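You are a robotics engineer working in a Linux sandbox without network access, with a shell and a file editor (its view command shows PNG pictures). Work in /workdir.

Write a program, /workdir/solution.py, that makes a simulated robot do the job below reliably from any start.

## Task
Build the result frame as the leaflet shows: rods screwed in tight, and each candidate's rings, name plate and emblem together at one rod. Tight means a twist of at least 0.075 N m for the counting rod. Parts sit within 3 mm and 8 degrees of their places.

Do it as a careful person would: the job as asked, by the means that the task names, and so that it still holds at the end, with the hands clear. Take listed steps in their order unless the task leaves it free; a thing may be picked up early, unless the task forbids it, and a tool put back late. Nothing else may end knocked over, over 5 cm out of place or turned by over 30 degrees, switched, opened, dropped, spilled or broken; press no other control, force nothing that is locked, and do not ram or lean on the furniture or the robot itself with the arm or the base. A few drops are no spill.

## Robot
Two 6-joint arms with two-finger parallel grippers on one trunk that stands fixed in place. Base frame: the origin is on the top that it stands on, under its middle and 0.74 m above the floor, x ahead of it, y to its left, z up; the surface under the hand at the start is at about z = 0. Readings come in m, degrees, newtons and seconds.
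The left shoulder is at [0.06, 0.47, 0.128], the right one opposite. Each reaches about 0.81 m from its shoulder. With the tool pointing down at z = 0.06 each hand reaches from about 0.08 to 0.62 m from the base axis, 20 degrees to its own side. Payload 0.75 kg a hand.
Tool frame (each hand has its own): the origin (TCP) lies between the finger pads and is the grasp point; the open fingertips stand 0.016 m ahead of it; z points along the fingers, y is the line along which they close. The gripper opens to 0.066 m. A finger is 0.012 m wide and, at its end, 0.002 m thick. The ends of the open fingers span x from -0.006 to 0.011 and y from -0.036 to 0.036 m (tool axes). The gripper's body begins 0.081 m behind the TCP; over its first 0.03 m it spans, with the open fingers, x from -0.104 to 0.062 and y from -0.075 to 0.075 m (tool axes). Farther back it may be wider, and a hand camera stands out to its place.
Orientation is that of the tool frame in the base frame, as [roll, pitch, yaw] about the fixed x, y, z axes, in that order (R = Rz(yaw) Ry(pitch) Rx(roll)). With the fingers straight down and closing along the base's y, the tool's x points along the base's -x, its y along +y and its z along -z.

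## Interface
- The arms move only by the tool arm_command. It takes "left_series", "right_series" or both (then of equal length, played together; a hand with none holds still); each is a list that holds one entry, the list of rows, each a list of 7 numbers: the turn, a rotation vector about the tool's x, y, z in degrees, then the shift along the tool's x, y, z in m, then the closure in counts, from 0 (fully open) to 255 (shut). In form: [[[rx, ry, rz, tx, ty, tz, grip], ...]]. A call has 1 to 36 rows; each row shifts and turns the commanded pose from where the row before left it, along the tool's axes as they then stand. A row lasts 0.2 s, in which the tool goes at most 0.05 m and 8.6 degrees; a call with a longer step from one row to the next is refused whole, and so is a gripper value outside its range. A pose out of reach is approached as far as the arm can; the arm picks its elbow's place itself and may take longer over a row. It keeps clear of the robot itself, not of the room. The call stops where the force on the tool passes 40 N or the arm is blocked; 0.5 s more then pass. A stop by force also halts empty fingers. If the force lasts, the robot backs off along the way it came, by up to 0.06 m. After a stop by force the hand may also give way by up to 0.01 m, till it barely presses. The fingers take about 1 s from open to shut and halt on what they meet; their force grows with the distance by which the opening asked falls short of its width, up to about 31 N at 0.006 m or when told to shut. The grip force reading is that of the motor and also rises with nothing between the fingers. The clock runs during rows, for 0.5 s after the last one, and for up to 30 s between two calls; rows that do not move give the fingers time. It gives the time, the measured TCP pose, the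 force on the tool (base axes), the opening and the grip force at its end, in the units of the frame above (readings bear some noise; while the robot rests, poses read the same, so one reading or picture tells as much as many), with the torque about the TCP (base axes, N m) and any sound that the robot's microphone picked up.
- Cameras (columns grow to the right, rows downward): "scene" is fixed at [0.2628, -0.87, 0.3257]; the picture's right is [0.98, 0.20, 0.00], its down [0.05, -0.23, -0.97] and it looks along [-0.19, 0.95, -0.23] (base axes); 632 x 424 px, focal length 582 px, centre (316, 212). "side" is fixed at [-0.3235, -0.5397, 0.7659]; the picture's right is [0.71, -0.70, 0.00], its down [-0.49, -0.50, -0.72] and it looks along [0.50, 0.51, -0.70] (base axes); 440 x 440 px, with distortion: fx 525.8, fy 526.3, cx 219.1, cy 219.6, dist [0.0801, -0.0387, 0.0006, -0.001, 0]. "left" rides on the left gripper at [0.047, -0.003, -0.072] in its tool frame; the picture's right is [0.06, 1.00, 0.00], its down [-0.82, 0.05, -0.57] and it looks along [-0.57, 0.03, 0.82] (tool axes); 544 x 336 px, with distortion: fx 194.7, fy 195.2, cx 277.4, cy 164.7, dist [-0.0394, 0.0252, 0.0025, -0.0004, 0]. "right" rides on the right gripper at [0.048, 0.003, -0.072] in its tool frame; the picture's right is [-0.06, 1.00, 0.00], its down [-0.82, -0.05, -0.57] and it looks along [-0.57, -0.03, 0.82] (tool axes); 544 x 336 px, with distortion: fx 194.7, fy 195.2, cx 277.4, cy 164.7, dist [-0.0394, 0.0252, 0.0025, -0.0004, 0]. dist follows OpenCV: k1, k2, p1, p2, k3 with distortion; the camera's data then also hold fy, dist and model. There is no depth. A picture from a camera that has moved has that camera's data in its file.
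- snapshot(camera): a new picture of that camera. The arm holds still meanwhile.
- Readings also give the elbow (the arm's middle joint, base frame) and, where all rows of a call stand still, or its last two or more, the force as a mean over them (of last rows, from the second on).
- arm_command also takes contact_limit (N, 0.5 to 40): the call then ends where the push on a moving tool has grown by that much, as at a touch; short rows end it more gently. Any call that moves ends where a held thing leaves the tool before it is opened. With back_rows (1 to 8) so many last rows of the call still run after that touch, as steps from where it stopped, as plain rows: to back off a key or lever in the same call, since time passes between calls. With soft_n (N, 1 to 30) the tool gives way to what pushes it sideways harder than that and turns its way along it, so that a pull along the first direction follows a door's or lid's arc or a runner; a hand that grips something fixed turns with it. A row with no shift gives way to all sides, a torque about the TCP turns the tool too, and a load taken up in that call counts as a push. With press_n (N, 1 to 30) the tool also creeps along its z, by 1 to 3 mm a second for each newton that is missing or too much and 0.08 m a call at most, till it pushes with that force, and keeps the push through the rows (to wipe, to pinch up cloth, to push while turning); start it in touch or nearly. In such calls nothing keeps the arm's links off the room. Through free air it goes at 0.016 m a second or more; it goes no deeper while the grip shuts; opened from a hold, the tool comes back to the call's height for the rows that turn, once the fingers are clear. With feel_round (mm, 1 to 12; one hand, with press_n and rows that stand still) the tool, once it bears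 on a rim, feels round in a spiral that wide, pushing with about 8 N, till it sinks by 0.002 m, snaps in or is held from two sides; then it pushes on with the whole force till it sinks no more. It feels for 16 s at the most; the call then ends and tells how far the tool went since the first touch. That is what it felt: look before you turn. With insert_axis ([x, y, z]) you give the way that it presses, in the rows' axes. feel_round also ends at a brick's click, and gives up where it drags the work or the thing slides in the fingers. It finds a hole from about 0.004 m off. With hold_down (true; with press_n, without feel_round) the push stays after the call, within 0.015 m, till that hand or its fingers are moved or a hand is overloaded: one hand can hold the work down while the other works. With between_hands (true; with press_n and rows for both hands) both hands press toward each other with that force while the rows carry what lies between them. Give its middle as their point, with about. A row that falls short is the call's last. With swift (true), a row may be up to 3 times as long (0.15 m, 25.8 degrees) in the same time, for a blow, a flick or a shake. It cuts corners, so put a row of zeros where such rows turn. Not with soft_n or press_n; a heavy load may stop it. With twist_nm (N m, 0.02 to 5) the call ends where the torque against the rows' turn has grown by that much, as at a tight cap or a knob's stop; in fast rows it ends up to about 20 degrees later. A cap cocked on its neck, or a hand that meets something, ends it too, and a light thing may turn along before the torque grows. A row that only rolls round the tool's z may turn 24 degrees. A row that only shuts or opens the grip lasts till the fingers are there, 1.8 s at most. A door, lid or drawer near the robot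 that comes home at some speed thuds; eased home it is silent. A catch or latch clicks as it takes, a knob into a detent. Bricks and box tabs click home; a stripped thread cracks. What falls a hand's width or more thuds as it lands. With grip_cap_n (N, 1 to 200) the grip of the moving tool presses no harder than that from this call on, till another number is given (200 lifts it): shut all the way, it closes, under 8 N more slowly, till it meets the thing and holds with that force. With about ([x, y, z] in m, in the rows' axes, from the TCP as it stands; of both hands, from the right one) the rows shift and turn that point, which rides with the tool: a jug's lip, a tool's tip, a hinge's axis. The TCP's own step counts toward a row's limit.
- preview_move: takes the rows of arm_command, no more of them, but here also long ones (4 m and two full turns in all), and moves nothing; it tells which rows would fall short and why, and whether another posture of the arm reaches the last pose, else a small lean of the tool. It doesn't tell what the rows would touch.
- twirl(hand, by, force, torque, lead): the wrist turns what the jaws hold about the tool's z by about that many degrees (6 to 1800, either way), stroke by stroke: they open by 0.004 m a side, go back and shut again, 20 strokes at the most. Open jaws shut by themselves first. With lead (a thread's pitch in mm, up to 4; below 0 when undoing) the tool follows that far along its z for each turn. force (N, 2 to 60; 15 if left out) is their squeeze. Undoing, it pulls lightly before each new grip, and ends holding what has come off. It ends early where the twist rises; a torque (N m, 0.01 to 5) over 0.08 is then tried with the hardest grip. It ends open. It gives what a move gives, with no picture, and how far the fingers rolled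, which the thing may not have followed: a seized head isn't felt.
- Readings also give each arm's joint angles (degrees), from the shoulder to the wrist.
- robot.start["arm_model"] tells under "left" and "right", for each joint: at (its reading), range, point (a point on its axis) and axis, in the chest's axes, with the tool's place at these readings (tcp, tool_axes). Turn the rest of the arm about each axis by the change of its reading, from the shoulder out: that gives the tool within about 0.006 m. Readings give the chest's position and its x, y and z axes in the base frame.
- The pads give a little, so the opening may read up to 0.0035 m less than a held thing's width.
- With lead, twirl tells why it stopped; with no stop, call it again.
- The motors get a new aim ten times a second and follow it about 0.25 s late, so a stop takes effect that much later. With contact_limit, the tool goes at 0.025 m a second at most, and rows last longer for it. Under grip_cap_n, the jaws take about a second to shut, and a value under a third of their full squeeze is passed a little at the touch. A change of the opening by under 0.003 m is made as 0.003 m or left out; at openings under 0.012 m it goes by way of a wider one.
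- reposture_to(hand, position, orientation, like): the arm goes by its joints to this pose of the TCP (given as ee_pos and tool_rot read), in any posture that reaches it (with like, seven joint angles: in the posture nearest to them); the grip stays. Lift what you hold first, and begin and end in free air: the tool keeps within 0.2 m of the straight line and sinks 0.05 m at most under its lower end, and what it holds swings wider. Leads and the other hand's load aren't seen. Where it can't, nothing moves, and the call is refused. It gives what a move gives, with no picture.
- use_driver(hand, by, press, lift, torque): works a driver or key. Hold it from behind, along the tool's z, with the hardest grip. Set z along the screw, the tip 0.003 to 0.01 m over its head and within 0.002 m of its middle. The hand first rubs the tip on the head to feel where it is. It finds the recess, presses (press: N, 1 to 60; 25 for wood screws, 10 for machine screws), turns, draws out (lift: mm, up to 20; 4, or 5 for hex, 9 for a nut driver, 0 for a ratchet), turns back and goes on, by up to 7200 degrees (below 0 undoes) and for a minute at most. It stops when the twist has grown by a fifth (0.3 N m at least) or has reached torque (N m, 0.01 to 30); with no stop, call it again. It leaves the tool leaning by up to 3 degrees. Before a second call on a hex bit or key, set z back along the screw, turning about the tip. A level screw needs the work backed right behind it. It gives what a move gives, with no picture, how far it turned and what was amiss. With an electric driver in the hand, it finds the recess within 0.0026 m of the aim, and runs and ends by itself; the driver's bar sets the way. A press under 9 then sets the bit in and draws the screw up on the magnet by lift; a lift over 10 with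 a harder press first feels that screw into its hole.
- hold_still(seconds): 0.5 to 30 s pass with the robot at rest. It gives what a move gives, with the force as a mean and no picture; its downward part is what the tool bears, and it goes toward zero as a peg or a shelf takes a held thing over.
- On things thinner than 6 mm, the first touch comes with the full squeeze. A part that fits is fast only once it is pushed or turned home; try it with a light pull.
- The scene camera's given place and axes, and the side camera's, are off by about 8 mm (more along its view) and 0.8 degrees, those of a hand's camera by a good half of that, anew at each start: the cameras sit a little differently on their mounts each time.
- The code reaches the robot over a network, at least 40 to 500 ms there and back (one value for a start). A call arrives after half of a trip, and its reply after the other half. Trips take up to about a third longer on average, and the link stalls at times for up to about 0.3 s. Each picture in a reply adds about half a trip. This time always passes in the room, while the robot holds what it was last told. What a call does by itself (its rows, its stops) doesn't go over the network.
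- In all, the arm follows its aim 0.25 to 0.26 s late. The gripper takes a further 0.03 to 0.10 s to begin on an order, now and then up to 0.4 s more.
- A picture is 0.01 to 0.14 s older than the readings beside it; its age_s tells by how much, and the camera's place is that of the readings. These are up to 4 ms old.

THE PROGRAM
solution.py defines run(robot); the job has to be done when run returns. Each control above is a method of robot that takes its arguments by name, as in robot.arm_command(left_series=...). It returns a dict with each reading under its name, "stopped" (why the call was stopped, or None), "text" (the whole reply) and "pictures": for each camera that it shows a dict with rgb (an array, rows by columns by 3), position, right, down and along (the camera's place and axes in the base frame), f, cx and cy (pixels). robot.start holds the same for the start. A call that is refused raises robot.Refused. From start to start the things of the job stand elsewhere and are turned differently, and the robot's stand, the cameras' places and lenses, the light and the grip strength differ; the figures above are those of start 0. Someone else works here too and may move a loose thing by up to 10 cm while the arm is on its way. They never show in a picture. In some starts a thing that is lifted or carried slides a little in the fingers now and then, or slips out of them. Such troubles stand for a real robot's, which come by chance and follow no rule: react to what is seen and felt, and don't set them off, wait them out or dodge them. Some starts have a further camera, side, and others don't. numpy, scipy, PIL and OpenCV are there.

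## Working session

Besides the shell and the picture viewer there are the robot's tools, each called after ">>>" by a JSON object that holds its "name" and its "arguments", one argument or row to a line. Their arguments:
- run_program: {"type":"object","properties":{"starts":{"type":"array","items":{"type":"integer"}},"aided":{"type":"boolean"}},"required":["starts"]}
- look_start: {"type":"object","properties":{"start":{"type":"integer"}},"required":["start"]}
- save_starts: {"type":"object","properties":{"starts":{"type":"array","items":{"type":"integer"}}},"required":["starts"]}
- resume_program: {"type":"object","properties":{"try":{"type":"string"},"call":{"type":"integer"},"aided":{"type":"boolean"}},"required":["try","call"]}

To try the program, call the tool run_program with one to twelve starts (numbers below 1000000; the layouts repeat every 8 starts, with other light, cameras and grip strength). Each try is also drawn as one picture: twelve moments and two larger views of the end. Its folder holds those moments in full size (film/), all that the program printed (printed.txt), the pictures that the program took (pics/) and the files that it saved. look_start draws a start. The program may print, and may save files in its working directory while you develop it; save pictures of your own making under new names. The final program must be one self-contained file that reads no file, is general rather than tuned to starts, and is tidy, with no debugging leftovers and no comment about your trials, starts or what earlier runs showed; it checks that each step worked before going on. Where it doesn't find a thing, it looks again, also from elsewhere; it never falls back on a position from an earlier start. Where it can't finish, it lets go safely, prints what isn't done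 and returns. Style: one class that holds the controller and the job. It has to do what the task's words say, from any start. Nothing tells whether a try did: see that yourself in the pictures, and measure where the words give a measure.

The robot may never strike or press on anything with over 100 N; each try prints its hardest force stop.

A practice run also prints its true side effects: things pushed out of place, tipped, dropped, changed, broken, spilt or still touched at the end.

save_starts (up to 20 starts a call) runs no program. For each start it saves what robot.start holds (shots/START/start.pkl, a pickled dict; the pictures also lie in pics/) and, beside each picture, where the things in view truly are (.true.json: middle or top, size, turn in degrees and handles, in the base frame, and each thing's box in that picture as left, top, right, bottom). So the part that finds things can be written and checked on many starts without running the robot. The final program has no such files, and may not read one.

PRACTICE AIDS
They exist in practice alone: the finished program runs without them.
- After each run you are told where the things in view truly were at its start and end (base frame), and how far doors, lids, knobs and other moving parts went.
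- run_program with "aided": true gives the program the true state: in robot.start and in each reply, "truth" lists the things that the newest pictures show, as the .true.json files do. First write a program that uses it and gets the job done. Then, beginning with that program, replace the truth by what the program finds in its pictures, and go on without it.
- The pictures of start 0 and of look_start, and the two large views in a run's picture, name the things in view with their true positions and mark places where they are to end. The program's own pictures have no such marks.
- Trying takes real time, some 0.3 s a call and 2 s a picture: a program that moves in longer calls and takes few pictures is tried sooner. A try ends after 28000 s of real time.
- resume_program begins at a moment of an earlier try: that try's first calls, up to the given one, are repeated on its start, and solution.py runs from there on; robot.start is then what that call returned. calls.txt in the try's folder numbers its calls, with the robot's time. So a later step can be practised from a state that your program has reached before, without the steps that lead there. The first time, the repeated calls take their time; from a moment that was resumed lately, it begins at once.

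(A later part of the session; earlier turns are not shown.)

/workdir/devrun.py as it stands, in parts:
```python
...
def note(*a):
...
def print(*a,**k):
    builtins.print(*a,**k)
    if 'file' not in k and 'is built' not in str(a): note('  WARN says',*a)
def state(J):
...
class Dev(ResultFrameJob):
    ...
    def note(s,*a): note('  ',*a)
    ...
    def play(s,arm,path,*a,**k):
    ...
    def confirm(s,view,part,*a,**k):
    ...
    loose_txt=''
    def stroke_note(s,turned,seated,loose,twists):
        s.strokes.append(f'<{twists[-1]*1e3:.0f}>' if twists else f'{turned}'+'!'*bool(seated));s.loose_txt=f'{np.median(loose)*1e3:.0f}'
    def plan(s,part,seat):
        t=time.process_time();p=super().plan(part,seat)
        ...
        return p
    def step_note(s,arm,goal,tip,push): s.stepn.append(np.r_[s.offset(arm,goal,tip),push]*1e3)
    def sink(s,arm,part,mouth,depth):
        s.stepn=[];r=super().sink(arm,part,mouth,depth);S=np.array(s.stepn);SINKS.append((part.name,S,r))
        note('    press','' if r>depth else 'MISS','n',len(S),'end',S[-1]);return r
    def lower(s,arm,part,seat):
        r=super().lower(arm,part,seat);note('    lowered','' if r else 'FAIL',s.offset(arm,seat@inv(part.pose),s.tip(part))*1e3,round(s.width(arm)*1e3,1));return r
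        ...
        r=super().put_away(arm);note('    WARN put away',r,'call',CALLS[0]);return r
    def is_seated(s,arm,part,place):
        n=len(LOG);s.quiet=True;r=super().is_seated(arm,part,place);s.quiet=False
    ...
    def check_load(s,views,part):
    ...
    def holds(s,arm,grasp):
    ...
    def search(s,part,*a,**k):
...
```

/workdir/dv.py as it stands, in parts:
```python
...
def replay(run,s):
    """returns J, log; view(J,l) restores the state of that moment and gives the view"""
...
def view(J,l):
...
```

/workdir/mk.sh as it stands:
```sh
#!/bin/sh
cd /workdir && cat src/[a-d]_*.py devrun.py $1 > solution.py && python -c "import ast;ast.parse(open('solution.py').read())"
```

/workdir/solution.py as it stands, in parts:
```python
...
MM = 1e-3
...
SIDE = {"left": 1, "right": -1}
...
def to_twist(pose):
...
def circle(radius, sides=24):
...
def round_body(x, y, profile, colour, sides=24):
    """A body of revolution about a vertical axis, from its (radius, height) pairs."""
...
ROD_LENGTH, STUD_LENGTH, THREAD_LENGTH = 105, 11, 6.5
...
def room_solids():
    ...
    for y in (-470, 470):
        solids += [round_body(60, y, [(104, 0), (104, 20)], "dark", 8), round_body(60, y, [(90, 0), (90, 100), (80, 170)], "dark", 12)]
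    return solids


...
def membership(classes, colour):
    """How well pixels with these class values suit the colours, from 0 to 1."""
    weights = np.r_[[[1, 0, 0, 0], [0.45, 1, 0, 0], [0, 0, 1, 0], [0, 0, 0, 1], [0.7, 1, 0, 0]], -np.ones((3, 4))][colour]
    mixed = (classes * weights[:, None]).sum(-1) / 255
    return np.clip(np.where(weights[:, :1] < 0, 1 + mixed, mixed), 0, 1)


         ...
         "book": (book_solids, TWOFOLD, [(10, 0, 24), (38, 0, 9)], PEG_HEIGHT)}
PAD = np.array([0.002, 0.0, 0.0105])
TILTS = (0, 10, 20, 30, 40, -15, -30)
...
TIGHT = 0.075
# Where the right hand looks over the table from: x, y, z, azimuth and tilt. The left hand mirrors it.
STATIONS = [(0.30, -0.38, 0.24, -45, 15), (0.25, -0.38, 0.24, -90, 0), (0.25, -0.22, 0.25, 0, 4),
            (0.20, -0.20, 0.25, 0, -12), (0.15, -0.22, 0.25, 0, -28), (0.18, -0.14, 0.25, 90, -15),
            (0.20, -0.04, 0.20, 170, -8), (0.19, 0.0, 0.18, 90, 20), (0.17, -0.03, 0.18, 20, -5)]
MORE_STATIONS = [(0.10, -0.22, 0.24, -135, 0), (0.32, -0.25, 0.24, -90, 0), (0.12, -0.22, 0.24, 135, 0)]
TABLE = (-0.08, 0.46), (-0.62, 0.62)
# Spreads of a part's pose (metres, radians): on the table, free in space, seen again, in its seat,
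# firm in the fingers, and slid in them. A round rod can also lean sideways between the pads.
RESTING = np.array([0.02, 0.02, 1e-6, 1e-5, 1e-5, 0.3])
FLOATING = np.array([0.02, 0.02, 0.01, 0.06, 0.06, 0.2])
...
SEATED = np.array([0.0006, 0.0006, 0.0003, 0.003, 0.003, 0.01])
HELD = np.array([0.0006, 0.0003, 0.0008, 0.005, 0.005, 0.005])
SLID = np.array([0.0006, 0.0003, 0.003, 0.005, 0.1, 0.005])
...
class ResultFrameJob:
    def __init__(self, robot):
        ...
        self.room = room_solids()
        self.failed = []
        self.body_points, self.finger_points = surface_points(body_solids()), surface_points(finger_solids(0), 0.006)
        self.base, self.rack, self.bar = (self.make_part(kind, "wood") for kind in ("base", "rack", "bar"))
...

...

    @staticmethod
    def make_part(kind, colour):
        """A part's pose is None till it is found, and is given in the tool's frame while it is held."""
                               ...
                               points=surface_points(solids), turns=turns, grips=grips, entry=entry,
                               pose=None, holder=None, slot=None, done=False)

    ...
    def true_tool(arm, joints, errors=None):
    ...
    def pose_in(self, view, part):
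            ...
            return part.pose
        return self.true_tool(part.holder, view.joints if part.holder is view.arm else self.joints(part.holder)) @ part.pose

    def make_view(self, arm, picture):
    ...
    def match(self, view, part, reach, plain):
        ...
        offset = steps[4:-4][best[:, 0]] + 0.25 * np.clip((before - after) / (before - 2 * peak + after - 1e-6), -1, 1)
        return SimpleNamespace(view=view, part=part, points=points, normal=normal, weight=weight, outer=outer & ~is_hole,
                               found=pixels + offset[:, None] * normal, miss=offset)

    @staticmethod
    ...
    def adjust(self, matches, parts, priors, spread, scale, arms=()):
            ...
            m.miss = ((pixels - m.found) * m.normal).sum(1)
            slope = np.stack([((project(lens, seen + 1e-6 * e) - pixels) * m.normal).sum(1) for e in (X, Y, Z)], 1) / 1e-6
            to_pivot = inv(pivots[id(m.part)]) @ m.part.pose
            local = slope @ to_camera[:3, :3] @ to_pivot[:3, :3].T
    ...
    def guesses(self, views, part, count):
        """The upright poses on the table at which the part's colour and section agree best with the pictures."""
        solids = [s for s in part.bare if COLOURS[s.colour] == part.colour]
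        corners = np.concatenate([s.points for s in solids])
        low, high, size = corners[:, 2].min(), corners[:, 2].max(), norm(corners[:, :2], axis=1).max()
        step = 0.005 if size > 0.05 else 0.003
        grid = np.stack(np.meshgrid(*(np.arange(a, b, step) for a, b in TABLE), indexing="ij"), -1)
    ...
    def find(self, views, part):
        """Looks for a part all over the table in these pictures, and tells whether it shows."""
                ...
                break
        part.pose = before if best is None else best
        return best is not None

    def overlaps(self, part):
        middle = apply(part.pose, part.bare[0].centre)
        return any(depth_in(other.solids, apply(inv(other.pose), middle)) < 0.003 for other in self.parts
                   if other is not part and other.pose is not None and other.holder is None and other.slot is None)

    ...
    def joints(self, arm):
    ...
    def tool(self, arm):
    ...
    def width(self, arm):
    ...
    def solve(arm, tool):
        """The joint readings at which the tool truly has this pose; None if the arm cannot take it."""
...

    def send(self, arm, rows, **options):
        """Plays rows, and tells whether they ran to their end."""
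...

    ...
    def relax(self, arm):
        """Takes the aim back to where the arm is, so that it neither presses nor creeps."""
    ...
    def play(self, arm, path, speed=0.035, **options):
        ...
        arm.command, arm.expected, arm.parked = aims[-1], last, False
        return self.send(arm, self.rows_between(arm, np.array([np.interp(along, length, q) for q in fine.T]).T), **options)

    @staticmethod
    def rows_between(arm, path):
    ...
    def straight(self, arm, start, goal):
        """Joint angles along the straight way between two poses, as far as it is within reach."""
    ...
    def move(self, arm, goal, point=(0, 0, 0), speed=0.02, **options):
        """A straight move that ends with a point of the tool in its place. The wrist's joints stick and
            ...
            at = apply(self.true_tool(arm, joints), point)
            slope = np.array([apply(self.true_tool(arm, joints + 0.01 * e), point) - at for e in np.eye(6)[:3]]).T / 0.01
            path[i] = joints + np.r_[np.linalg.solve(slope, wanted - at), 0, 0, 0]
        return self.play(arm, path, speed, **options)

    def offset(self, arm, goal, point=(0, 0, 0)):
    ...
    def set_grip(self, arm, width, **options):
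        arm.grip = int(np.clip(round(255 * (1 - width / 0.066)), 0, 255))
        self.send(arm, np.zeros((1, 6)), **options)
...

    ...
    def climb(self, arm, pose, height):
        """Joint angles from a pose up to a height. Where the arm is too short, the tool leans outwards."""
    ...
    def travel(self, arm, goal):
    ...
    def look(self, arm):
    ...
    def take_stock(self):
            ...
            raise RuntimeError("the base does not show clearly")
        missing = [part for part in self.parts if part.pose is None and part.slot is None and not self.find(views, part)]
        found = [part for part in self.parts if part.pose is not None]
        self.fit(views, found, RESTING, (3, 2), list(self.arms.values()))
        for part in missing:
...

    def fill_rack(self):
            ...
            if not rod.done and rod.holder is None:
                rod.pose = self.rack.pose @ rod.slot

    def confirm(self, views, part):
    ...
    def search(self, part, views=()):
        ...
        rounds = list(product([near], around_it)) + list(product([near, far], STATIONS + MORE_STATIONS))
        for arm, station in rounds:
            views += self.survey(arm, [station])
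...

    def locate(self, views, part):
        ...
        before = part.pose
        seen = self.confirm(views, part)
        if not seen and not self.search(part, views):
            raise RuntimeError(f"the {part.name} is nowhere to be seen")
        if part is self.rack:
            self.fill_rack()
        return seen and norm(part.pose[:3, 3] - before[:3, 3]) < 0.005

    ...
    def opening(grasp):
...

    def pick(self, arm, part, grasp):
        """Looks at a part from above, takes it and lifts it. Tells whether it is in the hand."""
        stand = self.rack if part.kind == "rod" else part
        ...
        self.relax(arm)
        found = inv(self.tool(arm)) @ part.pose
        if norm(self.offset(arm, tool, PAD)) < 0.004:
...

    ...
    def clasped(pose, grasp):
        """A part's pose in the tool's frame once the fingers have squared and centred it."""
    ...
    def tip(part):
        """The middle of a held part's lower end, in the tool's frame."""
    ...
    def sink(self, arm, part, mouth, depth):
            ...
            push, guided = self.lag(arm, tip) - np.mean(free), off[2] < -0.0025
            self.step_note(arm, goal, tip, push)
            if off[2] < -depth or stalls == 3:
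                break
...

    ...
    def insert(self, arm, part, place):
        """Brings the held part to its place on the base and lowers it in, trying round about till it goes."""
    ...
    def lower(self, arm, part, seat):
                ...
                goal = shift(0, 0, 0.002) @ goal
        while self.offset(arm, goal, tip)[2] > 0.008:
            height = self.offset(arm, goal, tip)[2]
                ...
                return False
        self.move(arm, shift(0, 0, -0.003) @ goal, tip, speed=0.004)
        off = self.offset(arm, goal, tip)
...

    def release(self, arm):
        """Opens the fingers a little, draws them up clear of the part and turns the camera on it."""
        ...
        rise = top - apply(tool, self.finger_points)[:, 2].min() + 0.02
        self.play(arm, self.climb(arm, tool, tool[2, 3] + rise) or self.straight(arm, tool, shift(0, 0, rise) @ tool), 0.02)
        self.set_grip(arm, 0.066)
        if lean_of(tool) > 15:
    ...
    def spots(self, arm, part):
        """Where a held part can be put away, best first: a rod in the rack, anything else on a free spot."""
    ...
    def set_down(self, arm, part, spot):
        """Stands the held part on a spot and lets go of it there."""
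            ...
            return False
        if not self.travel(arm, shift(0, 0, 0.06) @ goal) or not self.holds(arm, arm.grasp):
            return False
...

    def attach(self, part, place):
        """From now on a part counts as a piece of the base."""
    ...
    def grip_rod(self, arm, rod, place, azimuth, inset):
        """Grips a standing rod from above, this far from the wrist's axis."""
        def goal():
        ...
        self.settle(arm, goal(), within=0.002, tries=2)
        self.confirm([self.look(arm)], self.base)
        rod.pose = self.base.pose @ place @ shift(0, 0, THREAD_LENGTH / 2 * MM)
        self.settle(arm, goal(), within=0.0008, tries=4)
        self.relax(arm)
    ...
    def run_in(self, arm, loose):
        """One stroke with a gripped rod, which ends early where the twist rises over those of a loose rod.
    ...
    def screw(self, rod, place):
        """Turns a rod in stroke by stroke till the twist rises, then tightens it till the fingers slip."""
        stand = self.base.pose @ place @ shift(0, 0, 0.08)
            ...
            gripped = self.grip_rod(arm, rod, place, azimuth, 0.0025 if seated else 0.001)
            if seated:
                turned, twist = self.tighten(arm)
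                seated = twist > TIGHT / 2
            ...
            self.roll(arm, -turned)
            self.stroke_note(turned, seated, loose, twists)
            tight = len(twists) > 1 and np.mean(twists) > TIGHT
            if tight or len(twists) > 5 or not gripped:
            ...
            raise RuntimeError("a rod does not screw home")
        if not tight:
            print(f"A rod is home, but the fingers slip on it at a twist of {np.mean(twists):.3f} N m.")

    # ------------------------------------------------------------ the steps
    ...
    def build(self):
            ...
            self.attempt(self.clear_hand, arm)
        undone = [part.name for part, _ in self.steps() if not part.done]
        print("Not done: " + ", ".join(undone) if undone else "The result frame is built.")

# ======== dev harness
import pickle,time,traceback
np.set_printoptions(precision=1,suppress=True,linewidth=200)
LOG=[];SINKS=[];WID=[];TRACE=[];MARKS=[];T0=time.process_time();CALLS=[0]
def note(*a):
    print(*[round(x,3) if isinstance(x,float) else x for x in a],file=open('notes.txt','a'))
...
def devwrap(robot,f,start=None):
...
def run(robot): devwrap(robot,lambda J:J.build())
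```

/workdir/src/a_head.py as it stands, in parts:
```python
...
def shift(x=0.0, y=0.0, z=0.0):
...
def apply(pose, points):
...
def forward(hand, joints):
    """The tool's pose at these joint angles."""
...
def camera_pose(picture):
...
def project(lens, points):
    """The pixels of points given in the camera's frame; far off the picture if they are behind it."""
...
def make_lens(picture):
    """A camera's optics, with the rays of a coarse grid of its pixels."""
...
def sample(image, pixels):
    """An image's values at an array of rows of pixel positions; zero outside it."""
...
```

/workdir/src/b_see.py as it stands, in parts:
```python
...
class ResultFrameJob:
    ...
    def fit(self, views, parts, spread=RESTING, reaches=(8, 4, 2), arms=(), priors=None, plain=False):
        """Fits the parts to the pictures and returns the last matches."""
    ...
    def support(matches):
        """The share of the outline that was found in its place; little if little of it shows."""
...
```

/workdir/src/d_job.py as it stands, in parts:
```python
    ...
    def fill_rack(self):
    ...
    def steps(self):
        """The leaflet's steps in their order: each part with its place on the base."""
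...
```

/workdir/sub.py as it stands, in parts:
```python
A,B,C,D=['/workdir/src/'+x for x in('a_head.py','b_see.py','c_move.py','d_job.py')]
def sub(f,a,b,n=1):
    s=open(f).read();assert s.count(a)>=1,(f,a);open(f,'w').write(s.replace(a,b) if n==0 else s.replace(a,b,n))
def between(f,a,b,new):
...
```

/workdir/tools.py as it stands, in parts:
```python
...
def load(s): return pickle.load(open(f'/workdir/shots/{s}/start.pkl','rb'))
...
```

View /workdir/tmp/a.png

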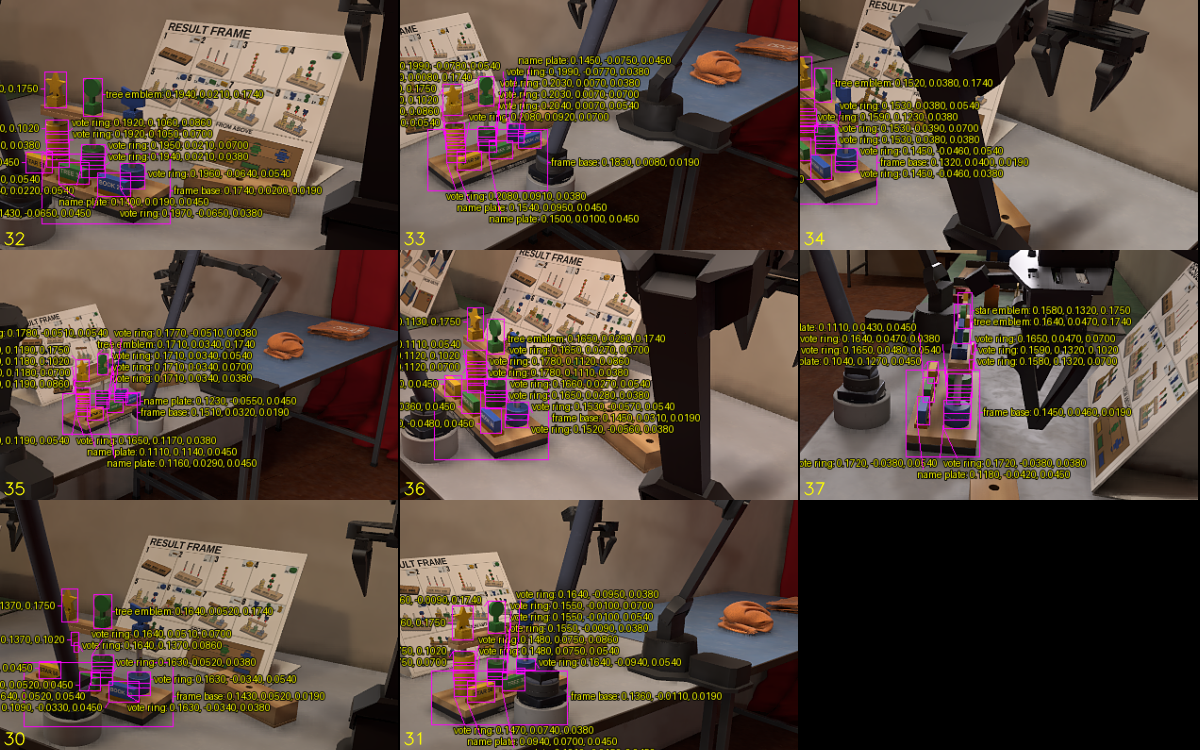

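```bash
cd /workdir && cat > lf1.py <<'E'
from dv import *
ims=[];ids=[]
# rectify the leaflet plane from the best camera for each layout
for lay in range(8):
    best=None
    for s in (lay,lay+8):
        S=pickle.load(open(f'shots/{s}/start.pkl','rb'))
        for cam in ('scene','side'):
            if cam not in S['pictures']: continue
            p=S['pictures'][cam];lens=make_lens(p);C=camera_pose(p)
            ys,ts=np.meshgrid(np.linspace(.27,-.27,400),np.linspace(.34,-.02,270))
            P=np.dstack([.42+ts*np.sin(.42),ys,ts*np.cos(.42)])
            im=sample(p['rgb'],project(lens,apply(inv(C),P)))
            sc=cv2.Laplacian(im.mean(2),cv2.CV_64F).clip(-20,20).var()*(im.max(2)>0).mean()**2
            if best is None or sc>best[0]: best=sc,im,f'{s} {cam}'
    ims.append(best[1]);ids.append(best[2])
sheet('a',ims,3,1,ids)
E
python lf1.py
```

```text
(no output)
```

View /workdir/tmp/a.png

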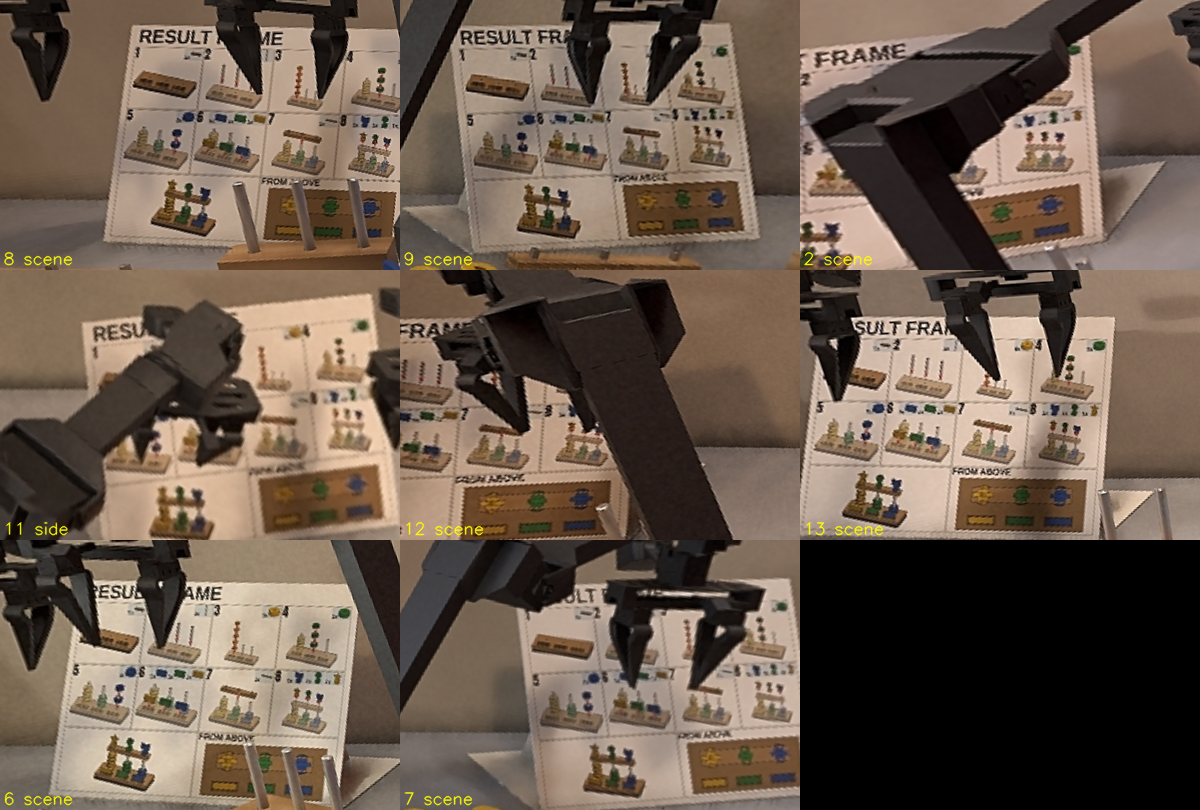

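```bash
cd /workdir && cat > lf2.py <<'E'
from dv import *
D=pickle.load(open('runs/023_start37/log.pkl','rb'))
for w in D['wid']:
    if 941<=w[0]<=949: print(w[0],w[1],w[2],w[4])
D=pickle.load(open('runs/023_start36/log.pkl','rb'))
m=D['marks'];a,b=m[11]['call'],m[12]['call']
for w in D['wid']:
    if b-18<=w[0]<=b: print(w[0],w[1],w[2],w[4])
# shortfall of the long lowering steps in all logs
import re
out=[]
for s in (30,31,32,34,35,36,37,45,53):
    D=pickle.load(open(f'runs/023_start{s}/log.pkl','rb'))
    for h,q0,c0,s0,qg,c1,s1,q1,r,n in D['trace']:
        p0,pg,p1=(forward(h,q)[:3,3] for q in (q0,qg,q1))
        if abs(p0[2]-pg[2]-.03)<.001 and norm((p0-pg)[:2])<.005: out.append(np.r_[(p1-pg)*1e3,p0[2]*1e3])
out=np.array(out);print(len(out),out.mean(0),out.std(0),np.sort(out[:,2])[-8:],np.sort(norm(out[:,:2],axis=1))[-5:])
E
python lf2.py; python sm.py 23 37 10; python sm.py 23 36 11
```

```text
941 1050.7 0.057 [0.1751, 0.3908, 0.0393]
942 1051.5 0.057 [0.1751, 0.3907, 0.0253]
943 1052.3 0.057 [0.1744, 0.3916, 0.0217]
944 1053.3 0.057 [0.1751, 0.3913, 0.0214]
945 1055.0 0.0407 [0.1752, 0.3913, 0.0215]
946 1056.8 0.0 [0.1739, 0.3925, 0.0513]
947 1060.9 0.0 [0.1678, 0.0484, 0.1792]
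948 1063.3 0.066 [0.1681, 0.0478, 0.179]
949 1067.9 0.066 [0.1672, 0.05, 0.2379]
971 1088.7 0.0398 [0.1464, -0.0539, 0.1666]
973 1090.1 0.0398 [0.1474, -0.0545, 0.1625]
974 1090.8 0.0398 [0.1482, -0.0535, 0.1606]
975 1091.6 0.0398 [0.1482, -0.0542, 0.157]
976 1092.3 0.0398 [0.1481, -0.0544, 0.1561]
977 1093.1 0.0398 [0.1482, -0.0541, 0.1521]
978 1093.9 0.0398 [0.1482, -0.0538, 0.1505]
979 1094.6 0.0398 [0.1478, -0.054, 0.148]
980 1095.6 0.0398 [0.1476, -0.0543, 0.1457]
981 1097.0 0.0398 [0.1468, -0.0537, 0.1203]
982 1097.9 0.0398 [0.1469, -0.0534, 0.1194]
984 1099.2 0.0495 [0.147, -0.0527, 0.1193]
985 1100.5 0.0495 [0.1471, -0.0538, 0.1756]
986 1101.5 0.0655 [0.1473, -0.0543, 0.1773]
987 1103.7 0.0655 [0.1262, -0.0511, 0.1705]
184 [  0.184  -0.05    0.447 126.617] [ 0.38   0.551  1.296 21.512] [3.177 3.209 3.232 3.428 3.445 3.872 4.208 4.536] [1.371 1.377 1.426 1.465 1.755]
[10] green ring call 934 t 1042
 plan left tilt -15 w 42 az -36 -101 score 14.6 at [175.3 392.1 0 ] call 936
 #101 ring 0.91 [0.7 -0.4 0 0 0 0 ]
 !! 946 stopped in row 3 (left hand): the held thing left the tool; the commanded pose is now the measured one 
 WARN not held 0.0 call 947
 aim FAIL call 947
 WARN not held 0.0 call 947
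 WARN put away False call 948
 SEARCH green ring True 2 pics (array([177. , 391.1, 0 ]), 0)
 plan left tilt -15 w 42 az -42 -101 score 15.2 at [177. 391.1 0 ] call 954
 #104 ring 0.92 [0.7 -0.2 0 0 0 0 ]
 #106 held 0.90 [-0.4 -0.2 -0.3 0 0 0 ] 
 #106 base 0.91 [-0.1 -0.1 0.1 0 0 0 ]
 press n 7 end [0.6 0 -7.9 0.1]
 lowered [0.4 -0.3 0.3] 40.5
 #107 held 0.86 [-0.1 0 -0.1 0 0 0 ] 
 entered 72.5
 #108 seated 1 0.87 [0.6 -0.1 0 0 0 0 ]
[11] blue ring call 957 t 1067
 plan left tilt 20 w 42 az -38 -8 score 13.0 at [109.1 211.9 0 ] call 959
 #110 ring 0.95 [-0.3 -0.8 0 0 0 -0.1]
 #112 held 0.97 [0.2 0.2 0.1 0.1 -0.1 0 ] 
 #112 base 0.89 [-0.1 0.1 -0.1 0 0 -0.1]
 press n 5 end [0.3 -0.1 -7. -1.1]
 lowered FAIL [-0.7 0.2 69.4] 39.8
 #113 held 0.83 [0.4 0 -1.8 0 4. 0 ] slid 
 entered 35.8
 #114 seated 1 0.73 [-0.4 0.4 -0.1 0 0 0 ]
```

```bash
cd /workdir && cat > lf3.py <<'E'
from dv import *
for s in (30,31,32,34,35,36,37,45,53):
    J,L=replay(23,s);M=J.D['marks'];o=[]
    for k in range(3):
        i=[i for i,l in enumerate(L) if l['call']>M[k]['call']][0]
        v=view(J,L[i]);J.confirm([v],J.rack);J.fill_rack();r=[]
        for j,rod in enumerate(J.rods):
            b=rod.pose;rod.pose=J.rack.pose@rod.slot
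            m=J.fit([v],[rod],np.array([.001,.001,.0005,.02,.02,1e-4]),(4,2,2));r.append(f'{J.support(m):.2f}'+('*' if j==k else '-' if j<k else ' '));rod.pose=b
        o.append(' '.join(r))
    print(s,' | '.join(o))
E
python lf3.py
```

```text
30 0.88* 0.93  0.00  | 0.21- 0.84* 0.90  | 0.54- 0.53- 0.90*
31 0.83* 0.90  0.67  | 0.19- 0.87* 0.90  | 0.08- 0.30- 0.74*
32 0.74* 0.77  0.00  | 0.11- 0.84* 0.83  | 0.09- 0.29- 0.79*
34 0.89* 0.88  0.00  | 0.12- 0.72* 0.87  | 0.00- 0.26- 0.72*
35 0.87* 0.80  0.00  | 0.17- 0.84* 0.85  | 0.00- 0.17- 0.88*
36 0.79* 0.89  0.00  | 0.16- 0.78* 0.88  | 0.25- 0.21- 0.84*
37 0.82* 0.89  0.00  | 0.08- 0.89* 0.87  | 0.14- 0.10- 0.87*
45 0.88* 0.85  0.00  | 0.20- 0.91* 0.85  | 0.25- 0.40- 0.81*
53 0.89* 0.86  0.00  | 0.24- 0.89* 0.83  | 0.39- 0.24- 0.80*
```

```bash
cd /workdir && cat > lf4.py <<'E'
from dv import *
for s in (30,31,32,34,35,36,37,45,53):
    J,L=replay(23,s);M=J.D['marks']
    for k in range(3):
        I=[i for i,l in enumerate(L) if M[k]['call']<l['call']<=M[k+1]['call']];r=[]
        rod,place=J.steps()[k]
        for i in I[-10:]:
            v=view(J,L[i]);J.confirm([v],J.base)
            rod.pose=J.base.pose@place@shift(0,0,.003)
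            m=J.fit([v],[rod],np.array([.001,.001,.005,.003,.003,1e-4]),(12,7,4,2));r.append((inv(J.base.pose@place)@rod.pose)[2,3]*1e3)
        print(s,k,np.round(r,1))
E
python lf4.py
```

```text
30 0 [6.4 5.9 5.3 4.4 3.6 2.7 2.  1.5 1.1 1.1]
30 1 [6.4 5.5 4.7 4.1 3.2 2.3 1.5 0.8 0.5 0.4]
30 2 [6.7 5.8 5.1 4.2 3.4 2.6 1.9 0.9 0.7 0.8]
31 0 [6.6 5.8 5.  4.  3.4 2.6 2.  1.  0.9 0.9]
31 1 [-0.1  5.7  4.8  3.8  3.1  2.3  1.5  0.7  0.3  0.5]
31 2 [6.4 5.7 4.9 4.1 3.4 2.5 1.7 0.8 0.6 0.8]
32 0 [6.6 5.8 4.7 4.1 3.2 2.4 1.7 1.  0.8 0.8]
32 1 [5.4 4.8 4.  3.2 2.5 1.4 0.8 1.  0.7 0.7]
32 2 [5.2 5.4 5.2 4.3 3.5 2.8 2.1 1.1 0.4 0.6]
34 0 [6.7 6.  5.1 4.5 3.5 2.6 2.  1.2 0.8 0.9]
34 1 [6.6 5.7 4.8 4.  3.3 2.3 1.6 0.8 0.8 0.8]
34 2 [6.  5.4 4.4 3.8 3.  2.2 1.3 0.7 0.2 0.4]
35 0 [6.7 5.6 5.1 4.1 3.4 2.5 1.8 1.1 0.7 0.6]
35 1 [6.4 5.6 4.7 4.2 3.  2.5 1.7 0.7 0.6 0.6]
35 2 [7.  5.9 5.1 4.3 3.2 2.6 1.8 1.  0.9 1. ]
36 0 [6.7 5.9 5.4 4.5 3.3 2.8 1.7 1.2 1.1 1. ]
36 1 [6.2 5.6 4.8 4.1 3.2 2.4 1.7 0.8 0.8 0.7]
36 2 [6.2 5.7 4.9 3.8 3.3 2.4 1.6 0.7 0.7 0.6]
37 0 [6.6 5.9 5.  4.3 3.4 2.7 1.7 0.9 0.7 0.8]
37 1 [5.7 5.7 5.4 4.8 4.  3.  2.3 1.5 0.7 0.8]
37 2 [6.3 5.5 4.7 4.  3.2 2.2 1.6 0.9 0.7 0.7]
45 0 [0.5 6.  5.2 4.5 3.6 2.7 2.2 1.3 1.1 1.1]
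45 1 [0.8 1.4 5.2 4.3 3.6 2.9 2.  1.2 0.9 1.1]
45 2 [6.4 5.7 4.8 3.9 3.1 2.2 1.5 0.6 0.7 0.5]
53 0 [6.6 5.8 5.1 4.4 3.5 2.7 1.9 1.1 0.9 0.8]
53 1 [6.6 5.7 4.9 4.1 3.5 2.6 1.6 1.  0.6 0.6]
53 2 [6.4 5.7 5.1 3.9 3.4 2.6 1.7 1.  0.8 1. ]
```

```bash
cd /workdir && cat > ed1.py <<'E'
from sub import *
# ---- long lines
sub(A,'''        solids += [round_body(60, y, [(104, 0), (104, 20)], "dark", 8), round_body(60, y, [(90, 0), (90, 100), (80, 170)], "dark", 12)]
''','''        solids += [round_body(60, y, [(104, 0), (104, 20)], "dark", 8),
                   round_body(60, y, [(90, 0), (90, 100), (80, 170)], "dark", 12)]
''')
sub(A,'''    weights = np.r_[[[1, 0, 0, 0], [0.45, 1, 0, 0], [0, 0, 1, 0], [0, 0, 0, 1], [0.7, 1, 0, 0]], -np.ones((3, 4))][colour]
''','''    coloured = [[1, 0, 0, 0], [0.45, 1, 0, 0], [0, 0, 1, 0], [0, 0, 0, 1], [0.7, 1, 0, 0]]
    weights = np.r_[coloured, -np.ones((3, 4))][colour]
''')
sub(B,'''        return self.true_tool(part.holder, view.joints if part.holder is view.arm else self.joints(part.holder)) @ part.pose
''','''        joints = view.joints if part.holder is view.arm else self.joints(part.holder)
        return self.true_tool(part.holder, joints) @ part.pose
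''')
sub(B,'''        return SimpleNamespace(view=view, part=part, points=points, normal=normal, weight=weight, outer=outer & ~is_hole,
                               found=pixels + offset[:, None] * normal, miss=offset)
''','''        return SimpleNamespace(view=view, part=part, points=points, normal=normal, weight=weight,
                               outer=outer & ~is_hole, found=pixels + offset[:, None] * normal, miss=offset)
''')
sub(B,'''            slope = np.stack([((project(lens, seen + 1e-6 * e) - pixels) * m.normal).sum(1) for e in (X, Y, Z)], 1) / 1e-6
''','''            nudged = np.array([project(lens, seen + 1e-6 * e) for e in (X, Y, Z)])
            slope = ((nudged - pixels) * m.normal).sum(2).T / 1e-6
''')
sub(C,'''        return self.send(arm, self.rows_between(arm, np.array([np.interp(along, length, q) for q in fine.T]).T), **options)
''','''        return self.send(arm, self.rows_between(arm, np.array([np.interp(along, length, q) for q in fine.T]).T))
''')
sub(C,', **options','',0)
sub(C,'''            slope = np.array([apply(self.true_tool(arm, joints + 0.01 * e), point) - at for e in np.eye(6)[:3]]).T / 0.01
            path[i] = joints + np.r_[np.linalg.solve(slope, wanted - at), 0, 0, 0]
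''','''            nudged = np.array([apply(self.true_tool(arm, joints + 0.01 * e), point) for e in np.eye(6)[:3]])
            path[i] = joints + np.r_[np.linalg.solve((nudged - at).T / 0.01, wanted - at), 0, 0, 0]
''')
between(B,'PAD = np.array','# Where the right hand looks','''# The point between the pads that takes a part, and how far the fingers may lean when they do.
PAD = np.array([0.002, 0.0, 0.0105])
TILTS = (0, 10, 20, 30, 40, -15, -30)
# The gripper's widest opening, its opening round a standing rod, and how much it opens to let go.
FULL_OPENING, ROD_OPENING, RELEASE = 0.066, 0.028, 0.008
# How high a part is held over its place for a look, and how far the aim may lie below a part on a rim.
HOVER, PUSH = 0.026, 0.003
# Where a part is tried, round the middle of its place, till it goes in.
TRIES = np.concatenate([np.zeros((3, 2)), circle(0.7, 3), circle(1.7, 6), circle(2.5, 6)]) * MM
# The twist of a tight rod, in N m.
TIGHT = 0.075
''')
between(B,"# Spreads of a part's pose","RESTING = ","""# Spreads of a part's pose (metres, radians): on the table, free in space, seen again, in its seat, on
# its thread, firm in the fingers, and slid in them. A round rod can also lean sideways between the pads.
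""")
sub(B,'HELD = np','THREADED = np.array([0.001, 0.001, 0.005, 0.003, 0.003, 1e-4])\nHELD = np')
sub(C,'(1 - width / 0.066)','(1 - width / FULL_OPENING)')
sub(D,'0.066','FULL_OPENING',0)
sub(B,'''        self.failed = []
''','''        self.failed_grasps, self.doubts = [], []
''')
sub(D,'self.failed','self.failed_grasps',0)
sub(B,'pose=None, holder=None, slot=None, done=False)','pose=None, holder=None, slot=None, lost=True, done=False)')
sub(B,'''        """The upright poses on the table at which the part's colour and section agree best with the pictures."""
''','''        """The upright poses on the table at which the part's colour and section agree best with the pictures.
        A rod stands only in the rack."""
        if part.slot is not None:
            return [self.rack.pose @ part.slot]
''')
sub(B,'''        part.pose = before if best is None else best
        return best is not None
''','''        part.pose, part.lost = before if best is None else best, best is None
        return not part.lost
''')
sub(B,'''    def overlaps(self, part):
''','''    def overlaps(self, part):
        """Whether a part's middle lies within another part on the table."""
''')
sub(D,'''        missing = [part for part in self.parts if part.pose is None and part.slot is None and not self.find(views, part)]
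        found = [part for part in self.parts if part.pose is not None]
''','''        loose = [part for part in self.parts if part.pose is None and part.slot is None]
        missing = [part for part in loose if not self.find(views, part)]
        found = [part for part in self.parts if part.pose is not None]
''')
sub(D,'''                rod.pose = self.rack.pose @ rod.slot
''','''                rod.pose, rod.lost = self.rack.pose @ rod.slot, False
''')
between(D,'        views, self.failed_grasps = list(views), []','        for arm, station in rounds:','''        views, arms, rounds = list(views), list(self.arms.values()), []
        if part.pose is not None:
            x, y = part.pose[:2, 3]
            arms.sort(key=lambda arm: -y * SIDE[arm.hand])
            rounds = [(arms[0], (x, -abs(y), 0.24, azimuth, 0)) for azimuth in (0, 90, -90)]
        self.failed_grasps = []
''')
sub(D,'        for arm, station in rounds:','        for arm, station in rounds + list(product(arms, STATIONS + MORE_STATIONS)):')
sub(D,'''            if any(arm is other and norm(to_twist(inv(tool) @ pose)) < 0.3 for other, pose in self.failed_grasps):
''','''            if any(arm is other and norm(to_twist(inv(tool) @ pose)) < 0.3 for other, pose in self.failed_grasps):
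''')
sub(D,'''    def pick(self, arm, part, grasp):
''','''    def is_empty(self, arm):
        return self.width(arm) < 0.003

    def lose(self, arm, last_pose):
        """Notes that the held part has slipped out, so that it is looked for."""
        part, arm.load = arm.load, None
        part.pose, part.holder, part.lost = last_pose, None, True
        print(f"The {part.name} has slipped out of the fingers.")
        self.set_grip(arm, self.opening(arm.grasp))

    def pick(self, arm, part, grasp):
''')
between(D,'        found = inv(self.tool(arm)) @ part.pose','    @staticmethod\n    def clasped','''        resting, in_tool = part.pose, inv(self.tool(arm)) @ part.pose
        arrived = norm(self.offset(arm, tool, PAD)) < 0.004
        if arrived:
            self.set_grip(arm, 0)
        if arrived and self.holds(arm, grasp):
            part.pose, part.holder, arm.load, arm.grasp = self.clasped(in_tool, grasp), arm, part, grasp
        else:
            self.failed_grasps.append((arm, tool))
            self.set_grip(arm, self.opening(grasp))
        self.move(arm, shift(0, 0, 0.05 if stand is self.rack else 0.03) @ self.tool(arm))
        if arm.load and not self.holds(arm, grasp):
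            self.lose(arm, resting)
        return arm.load is part

''')
sub(D,'''            self.step_note(arm, goal, tip, push)
''','')
sub(D,'''            self.stroke_note(turned, seated, loose, twists)
''','')
between(D,'        while self.offset(arm, goal, tip)[2] > 0.008:','        self.move(arm, shift(0, 0, -0.003) @ goal','''        stride = 0.03 if part.kind == "ring" else 0.012
        while (height := self.offset(arm, goal, tip)[2]) > 0.008:
            wanted = max(0.004, height - stride)
            self.move(arm, shift(0, 0, wanted) @ goal, tip, speed=0.012)
            off = self.offset(arm, goal, tip)
            if norm(off[:2]) > 0.0045 or off[2] > min(wanted + 0.009, height - 0.001):
                self.relax(arm)
                return False
''')
sub(D,'''        self.play(arm, self.climb(arm, tool, tool[2, 3] + rise) or self.straight(arm, tool, shift(0, 0, rise) @ tool), 0.02)
''','''        way_up = self.climb(arm, tool, tool[2, 3] + rise) or self.straight(arm, tool, shift(0, 0, rise) @ tool)
        self.play(arm, way_up, speed=0.02)
''')
between(D,'        if not self.travel(arm, shift(0, 0, 0.06) @ goal) or not','    def is_seated','''        if not self.travel(arm, shift(0, 0, 0.06) @ goal) or self.is_empty(arm):
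            return False
        self.check_load([self.look(arm)], part)
        # A part that has slid out of its grip hangs lower, and so touches down early.
        if not self.lower(arm, part, spot) and self.holds(arm, arm.grasp):
            return False
        self.release(arm)
        part.pose = spot
        return True

    def put_away(self, arm):
        """Empties a hand: sets its part down, unless that has slipped out."""
        part = arm.load
        for spot in self.spots(arm, part):
            if self.is_empty(arm):
                self.lose(arm, shift(*self.tool(arm)[:2, 3]))
            if part.lost or self.set_down(arm, part, spot):
                return
        raise RuntimeError(f"there is no room to set the {part.name} down")

''')
between(D,'        self.failed_grasps, lost = [], part.pose is None','    def attach','''        self.failed_grasps = []
        for _ in range(8):
            if part.lost and not self.search(part):
                raise RuntimeError(f"the {part.name} is nowhere to be seen")
            plan = self.plan(part, self.base.pose @ place)
            if plan is None:
                raise RuntimeError(f"no hand can take the {part.name}")
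            arm = plan.arm
            if not self.pick(arm, part, plan.grasp):
                continue
            if plan.turn is None or not self.insert(arm, part, place @ plan.turn):
                self.put_away(arm)
                continue
            self.release(arm)
            if part.kind == "rod" or self.is_seated(arm, part, place @ plan.turn):
                return
            if not self.search(part):
                self.doubts.append(f"the {part.name} went in, but does not show well in its place")
                return
        raise RuntimeError(f"the {part.name} does not go in")

''')
sub(D,'''        self.confirm([self.look(arm)], self.base)
        rod.pose = self.base.pose @ place @ shift(0, 0, THREAD_LENGTH / 2 * MM)
''','''        views = [self.look(arm)]
        self.confirm(views, self.base)
        rod.pose = self.base.pose @ place @ shift(0, 0, THREAD_LENGTH / 2 * MM)
        self.fit(views, [rod], THREADED, (12, 7, 4, 2))
''')
sub(D,'''        """Grips a standing rod from above, this far from the wrist's axis."""''','''        """Looks how high a rod stands on its thread and grips it from above, this far from the wrist's axis."""''')
sub(D,'''            if seated:
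                turned, twist''','''            if seated and rod.pose[2, 3] - (self.base.pose @ place)[2, 3] < 0.0025:
                turned, twist''')
sub(D,'''        """Turns a rod in stroke by stroke till the twist rises, then tightens it till the fingers slip."""''',
'''        """Turns a rod in stroke by stroke till it is down and the twist rises, then till the fingers slip."""''')
sub(D,'''        if not tight:
            print(f"A rod is home, but the fingers slip on it at a twist of {np.mean(twists):.3f} N m.")
''','''        print(f"A rod is home with a twist of {np.mean(twists):.3f} N m.")
        if not tight:
            self.doubts.append("the fingers slip on a rod before it reads as tight")
''')
between(D,'        undone = [part.name','','''        undone = [part.name for part, _ in self.steps() if not part.done]
        if undone:
            print(f"Not put in: {', '.join(undone)}.")
        for doubt in self.doubts:
            print(f"Not certain: {doubt}.")
        if not undone and not self.doubts:
            print("The result frame is built.")
''')
# dev harness without hooks
F='/workdir/devrun.py'
between(F,"    def stroke_note","    def plan(",'''    def run_in(s,arm,loose):
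        r=super().run_in(arm,loose);s.strokes.append(f'{r[0]}'+'!'*r[1]);s.loose_txt=f'{np.median(loose)*1e3:.0f}';return r
    def tighten(s,arm):
        r=super().tighten(arm);s.strokes.append(f'<{r[1]*1e3:.0f}>');return r
''')
between(F,"    def step_note","    def lower(",'''    def sink(s,arm,part,mouth,depth):
        n=CALLS[0];r=super().sink(arm,part,mouth,depth)
        note('    press','' if r>depth else 'MISS','n',CALLS[0]-n,'end',s.offset(arm,mouth@inv(part.pose),s.tip(part))*1e3);return r
''')
sub(F,"'is built' not in str(a)","'is built' not in str(a) and 'is home' not in str(a)")
E
python ed1.py && cat > final.sh <<'E'
#!/bin/sh
# builds the final solution.py (no dev harness)
cd /workdir && { cat src/[a-d]_*.py; printf '\n\ndef run(robot):\n    ResultFrameJob(robot).build()\n'; } > solution.py && python -c "import ast;ast.parse(open('solution.py').read())"
E
chmod +x final.sh && ./final.sh && awk 'length>120{print FNR": "length}' solution.py; cat > unused.py <<'E'
import ast,re,collections
s=open('solution.py').read();t=ast.parse(s)
words=collections.Counter(re.findall(r'\w+',s))
for n in ast.walk(t):
    if isinstance(n,(ast.FunctionDef,ast.ClassDef)):
        if words[n.name]<2: print('unused def',n.name)
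        if isinstance(n,ast.FunctionDef):
            loads={x.id for x in ast.walk(n) if isinstance(x,ast.Name) and isinstance(x.ctx,ast.Load)}
            for a in n.args.args:
                if a.arg not in loads: print('unused arg',n.name,a.arg)
            for x in ast.walk(n):
                if isinstance(x,ast.Name) and isinstance(x.ctx,ast.Store) and x.id not in loads and x.id!='_': print('unused var',n.name,x.id)
    if isinstance(n,ast.Name) and isinstance(n.ctx,ast.Store) and words[n.id]<2: print('unused',n.id)
    if isinstance(n,ast.keyword) and n.arg and words[n.arg]<2: print('kw once',n.arg)
E
python unused.py; python --version; wc solution.py
```

```text
unused def run
unused def __init__
unused var guesses score
unused var guesses score
kw once return_index
kw once borderType
kw once endpoint
Python 3.13.15
 1429  8993 73114 solution.py
```

```bash
cd /workdir && python - <<'E'
from sub import *
sub(D,'''        seen = self.confirm(views, part)
        if not seen and not self.search(part, views):
            raise RuntimeError(f"the {part.name} is nowhere to be seen")
''','''        seen = self.confirm(views, part)
        if not seen:
            print(f"The {part.name} does not show where it was.")
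            if not self.search(part, views):
                raise RuntimeError(f"the {part.name} is nowhere to be seen")
''')
E
cat > x8.py <<'E'
_Dev=Dev
class Dev(_Dev):
    """lets parts go on purpose to exercise the recovery branches"""
    used=set();inpick=False
    def move(s,arm,goal,*a,**k):
        n=len(MARKS)-1
        if s.inpick and arm.load and n in (1,4,13,16,17) and n not in s.used:
            s.used.add(n);note('    WARN inject at lift');t=s.tool(arm)
            super().move(arm,shift(0,0,.02)@t);s.set_grip(arm,arm.grasp.width+.008)
            super().move(arm,shift(0,0,.025*(n==1))@goal);s.set_grip(arm,0);return True
        return super().move(arm,goal,*a,**k)
    def pick(s,arm,part,grasp):
        s.inpick=True;r=super().pick(arm,part,grasp);s.inpick=False;n=len(MARKS)-1
        if r and n==18 and n not in s.used and grasp.width>.02:
            s.used.add(n);note('    WARN inject slide');t=s.tool(arm)
            s.move(arm,shift(0,0,-.029)@t);s.set_grip(arm,.034);s.move(arm,shift(0,0,-.002)@t);s.set_grip(arm,0);s.move(arm,shift(0,0,.03)@t)
        if r and n==9 and n not in s.used:
            s.used.add(n);note('    WARN inject drop');s.move(arm,shift(0,0,.07)@s.tool(arm));s.set_grip(arm,.055);s.set_grip(arm,0)
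        return r
def run(robot): devwrap(robot,lambda J:J.build())
E
./mk.sh x8.py
```

```text
(no output)
```

>>> {"name": "run_program", "arguments": {
  "starts": [30,35]
}}

```text
start 30: the program ran to its end; ended at 1535 s after 1132 calls; force stops 0; side effects: none; picture: runs/024_start30/film.png
truly, at the start (base frame, m): frame base middle [0.149, 0.046, 0.019], turned -90.0 degrees; vote ring middle [0.267, 0.205, 0.008], turned -91.0 degrees; vote ring middle [0.27, 0.277, 0.008], turned -64.0 degrees; vote ring middle [0.348, 0.369, 0.008], turned -122.0 degrees; vote ring middle [0.251, 0.48, 0.008], turned -118.0 degrees; vote ring middle [0.185, 0.226, 0.008], turned -91.0 degrees; name plate middle [0.01, -0.095, 0.015], turned -94.0 degrees; star emblem middle [0.187, -0.183, 0.032], turned -99.0 degrees; vote ring middle [0.176, 0.305, 0.008], turned -99.0 degrees; vote ring middle [0.226, 0.396, 0.008], turned -82.0 degrees; vote ring middle [0.037, 0.172, 0.008], turned -79.0 degrees; name plate middle [0.079, -0.153, 0.015], turned -127.0 degrees; tree emblem middle [0.035, -0.256, 0.031], turned -97.0 degrees; vote ring middle [-0.001, 0.289, 0.008], turned -76.0 degrees; vote ring middle [0.078, 0.24, 0.008], turned -112.0 degrees; name plate middle [0.195, -0.412, 0.015], turned -93.0 degrees
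truly, at the end (base frame, m): frame base middle [0.148, 0.049, 0.019], turned -92.0 degrees; vote ring middle [0.17, 0.133, 0.038], turned -112.0 degrees; vote ring middle [0.171, 0.133, 0.054], turned -94.0 degrees; vote ring middle [0.171, 0.133, 0.086], turned -177.0 degrees; vote ring middle [0.171, 0.133, 0.102], turned 170.0 degrees; vote ring middle [0.17, 0.134, 0.07], turned -97.0 degrees; name plate middle [-0.001, -0.096, 0.007], turned -99.0 degrees; star emblem middle [0.187, -0.183, 0.032], turned -99.0 degrees; vote ring middle [0.168, 0.048, 0.054], turned 57.0 degrees; vote ring middle [0.168, 0.048, 0.07], turned -140.0 degrees; vote ring middle [0.168, 0.048, 0.038], turned -64.0 degrees; name plate middle [0.079, -0.153, 0.015], turned -127.0 degrees; tree emblem middle [0.035, -0.256, 0.031], turned -97.0 degrees; vote ring middle [0.164, -0.036, 0.054], turned -1.0 degrees; vote ring middle [0.166, -0.037, 0.038], turned -108.0 degrees; name plate middle [0.195, -0.412, 0.015], turned -93.0 degrees
A rod is home with a twist of 0.168 N m.
The rod has slipped out of the fingers.
A rod is home with a twist of 0.115 N m.
A rod is home with a twist of 0.118 N m.
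The yellow ring has slipped out of the fingers.
The green ring has slipped out of the fingers.
The yellow plate has slipped out of the fingers.
Stopped: the yellow plate is nowhere to be seen.
Not put in: yellow plate, green plate, blue plate, bar, yellow star, green tree, blue book.

start 35: the program ran to its end; ended at 1655 s after 1168 calls; force stops 0; side effects: none; picture: runs/024_start35/film.png
truly, at the start (base frame, m): frame base middle [0.151, 0.031, 0.019], turned -83.0 degrees; vote ring middle [0.273, 0.214, 0.008], turned -107.0 degrees; vote ring middle [0.303, 0.297, 0.008], turned -77.0 degrees; vote ring middle [0.319, 0.367, 0.008], turned -86.0 degrees; vote ring middle [0.259, 0.473, 0.008], turned -100.0 degrees; vote ring middle [0.176, 0.217, 0.008], turned -80.0 degrees; name plate middle [0.04, -0.189, 0.015], turned -126.0 degrees; star emblem middle [0.106, -0.205, 0.032], turned -103.0 degrees; vote ring middle [0.225, 0.295, 0.008], turned -118.0 degrees; vote ring middle [0.03, 0.092, 0.008], turned -55.0 degrees; name plate middle [0.051, -0.282, 0.015], turned -53.0 degrees; tree emblem middle [0.16, -0.25, 0.031], turned -121.0 degrees; vote ring middle [-0.005, 0.171, 0.008], turned -87.0 degrees; vote ring middle [-0.001, 0.28, 0.008], turned -113.0 degrees; name plate middle [-0.011, -0.261, 0.015], turned -86.0 degrees; book emblem middle [0.167, -0.357, 0.028], turned -101.0 degrees
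truly, at the end (base frame, m): frame base middle [0.152, 0.035, 0.019], turned -84.0 degrees; vote ring middle [0.164, 0.121, 0.054], turned -135.0 degrees; vote ring middle [0.164, 0.122, 0.07], turned -115.0 degrees; vote ring middle [0.163, 0.122, 0.086], turned -131.0 degrees; vote ring middle [0.164, 0.122, 0.102], turned -172.0 degrees; vote ring middle [0.164, 0.121, 0.038], turned -83.0 degrees; name plate middle [0.054, -0.198, 0.007], turned -130.0 degrees; star emblem middle [0.106, -0.205, 0.032], turned -103.0 degrees; vote ring middle [0.173, 0.037, 0.054], turned -163.0 degrees; vote ring middle [0.173, 0.037, 0.07], turned -155.0 degrees; vote ring middle [0.173, 0.037, 0.038], turned -7.0 degrees; name plate middle [0.051, -0.282, 0.015], turned -53.0 degrees; tree emblem middle [0.16, -0.25, 0.031], turned -121.0 degrees; vote ring middle [0.182, -0.047, 0.038], turned -42.0 degrees; vote ring middle [0.182, -0.047, 0.054], turned -152.0 degrees; name plate middle [-0.011, -0.261, 0.015], turned -86.0 degrees
A rod is home with a twist of 0.106 N m.
The rod has slipped out of the fingers.
A rod is home with a twist of 0.114 N m.
A rod is home with a twist of 0.130 N m.
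The yellow ring has slipped out of the fingers.
The green ring has slipped out of the fingers.
The yellow plate has slipped out of the fingers.
Stopped: the yellow plate is nowhere to be seen.
Not put in: yellow plate, green plate, blue plate, bar, yellow star, green tree, blue book.
```

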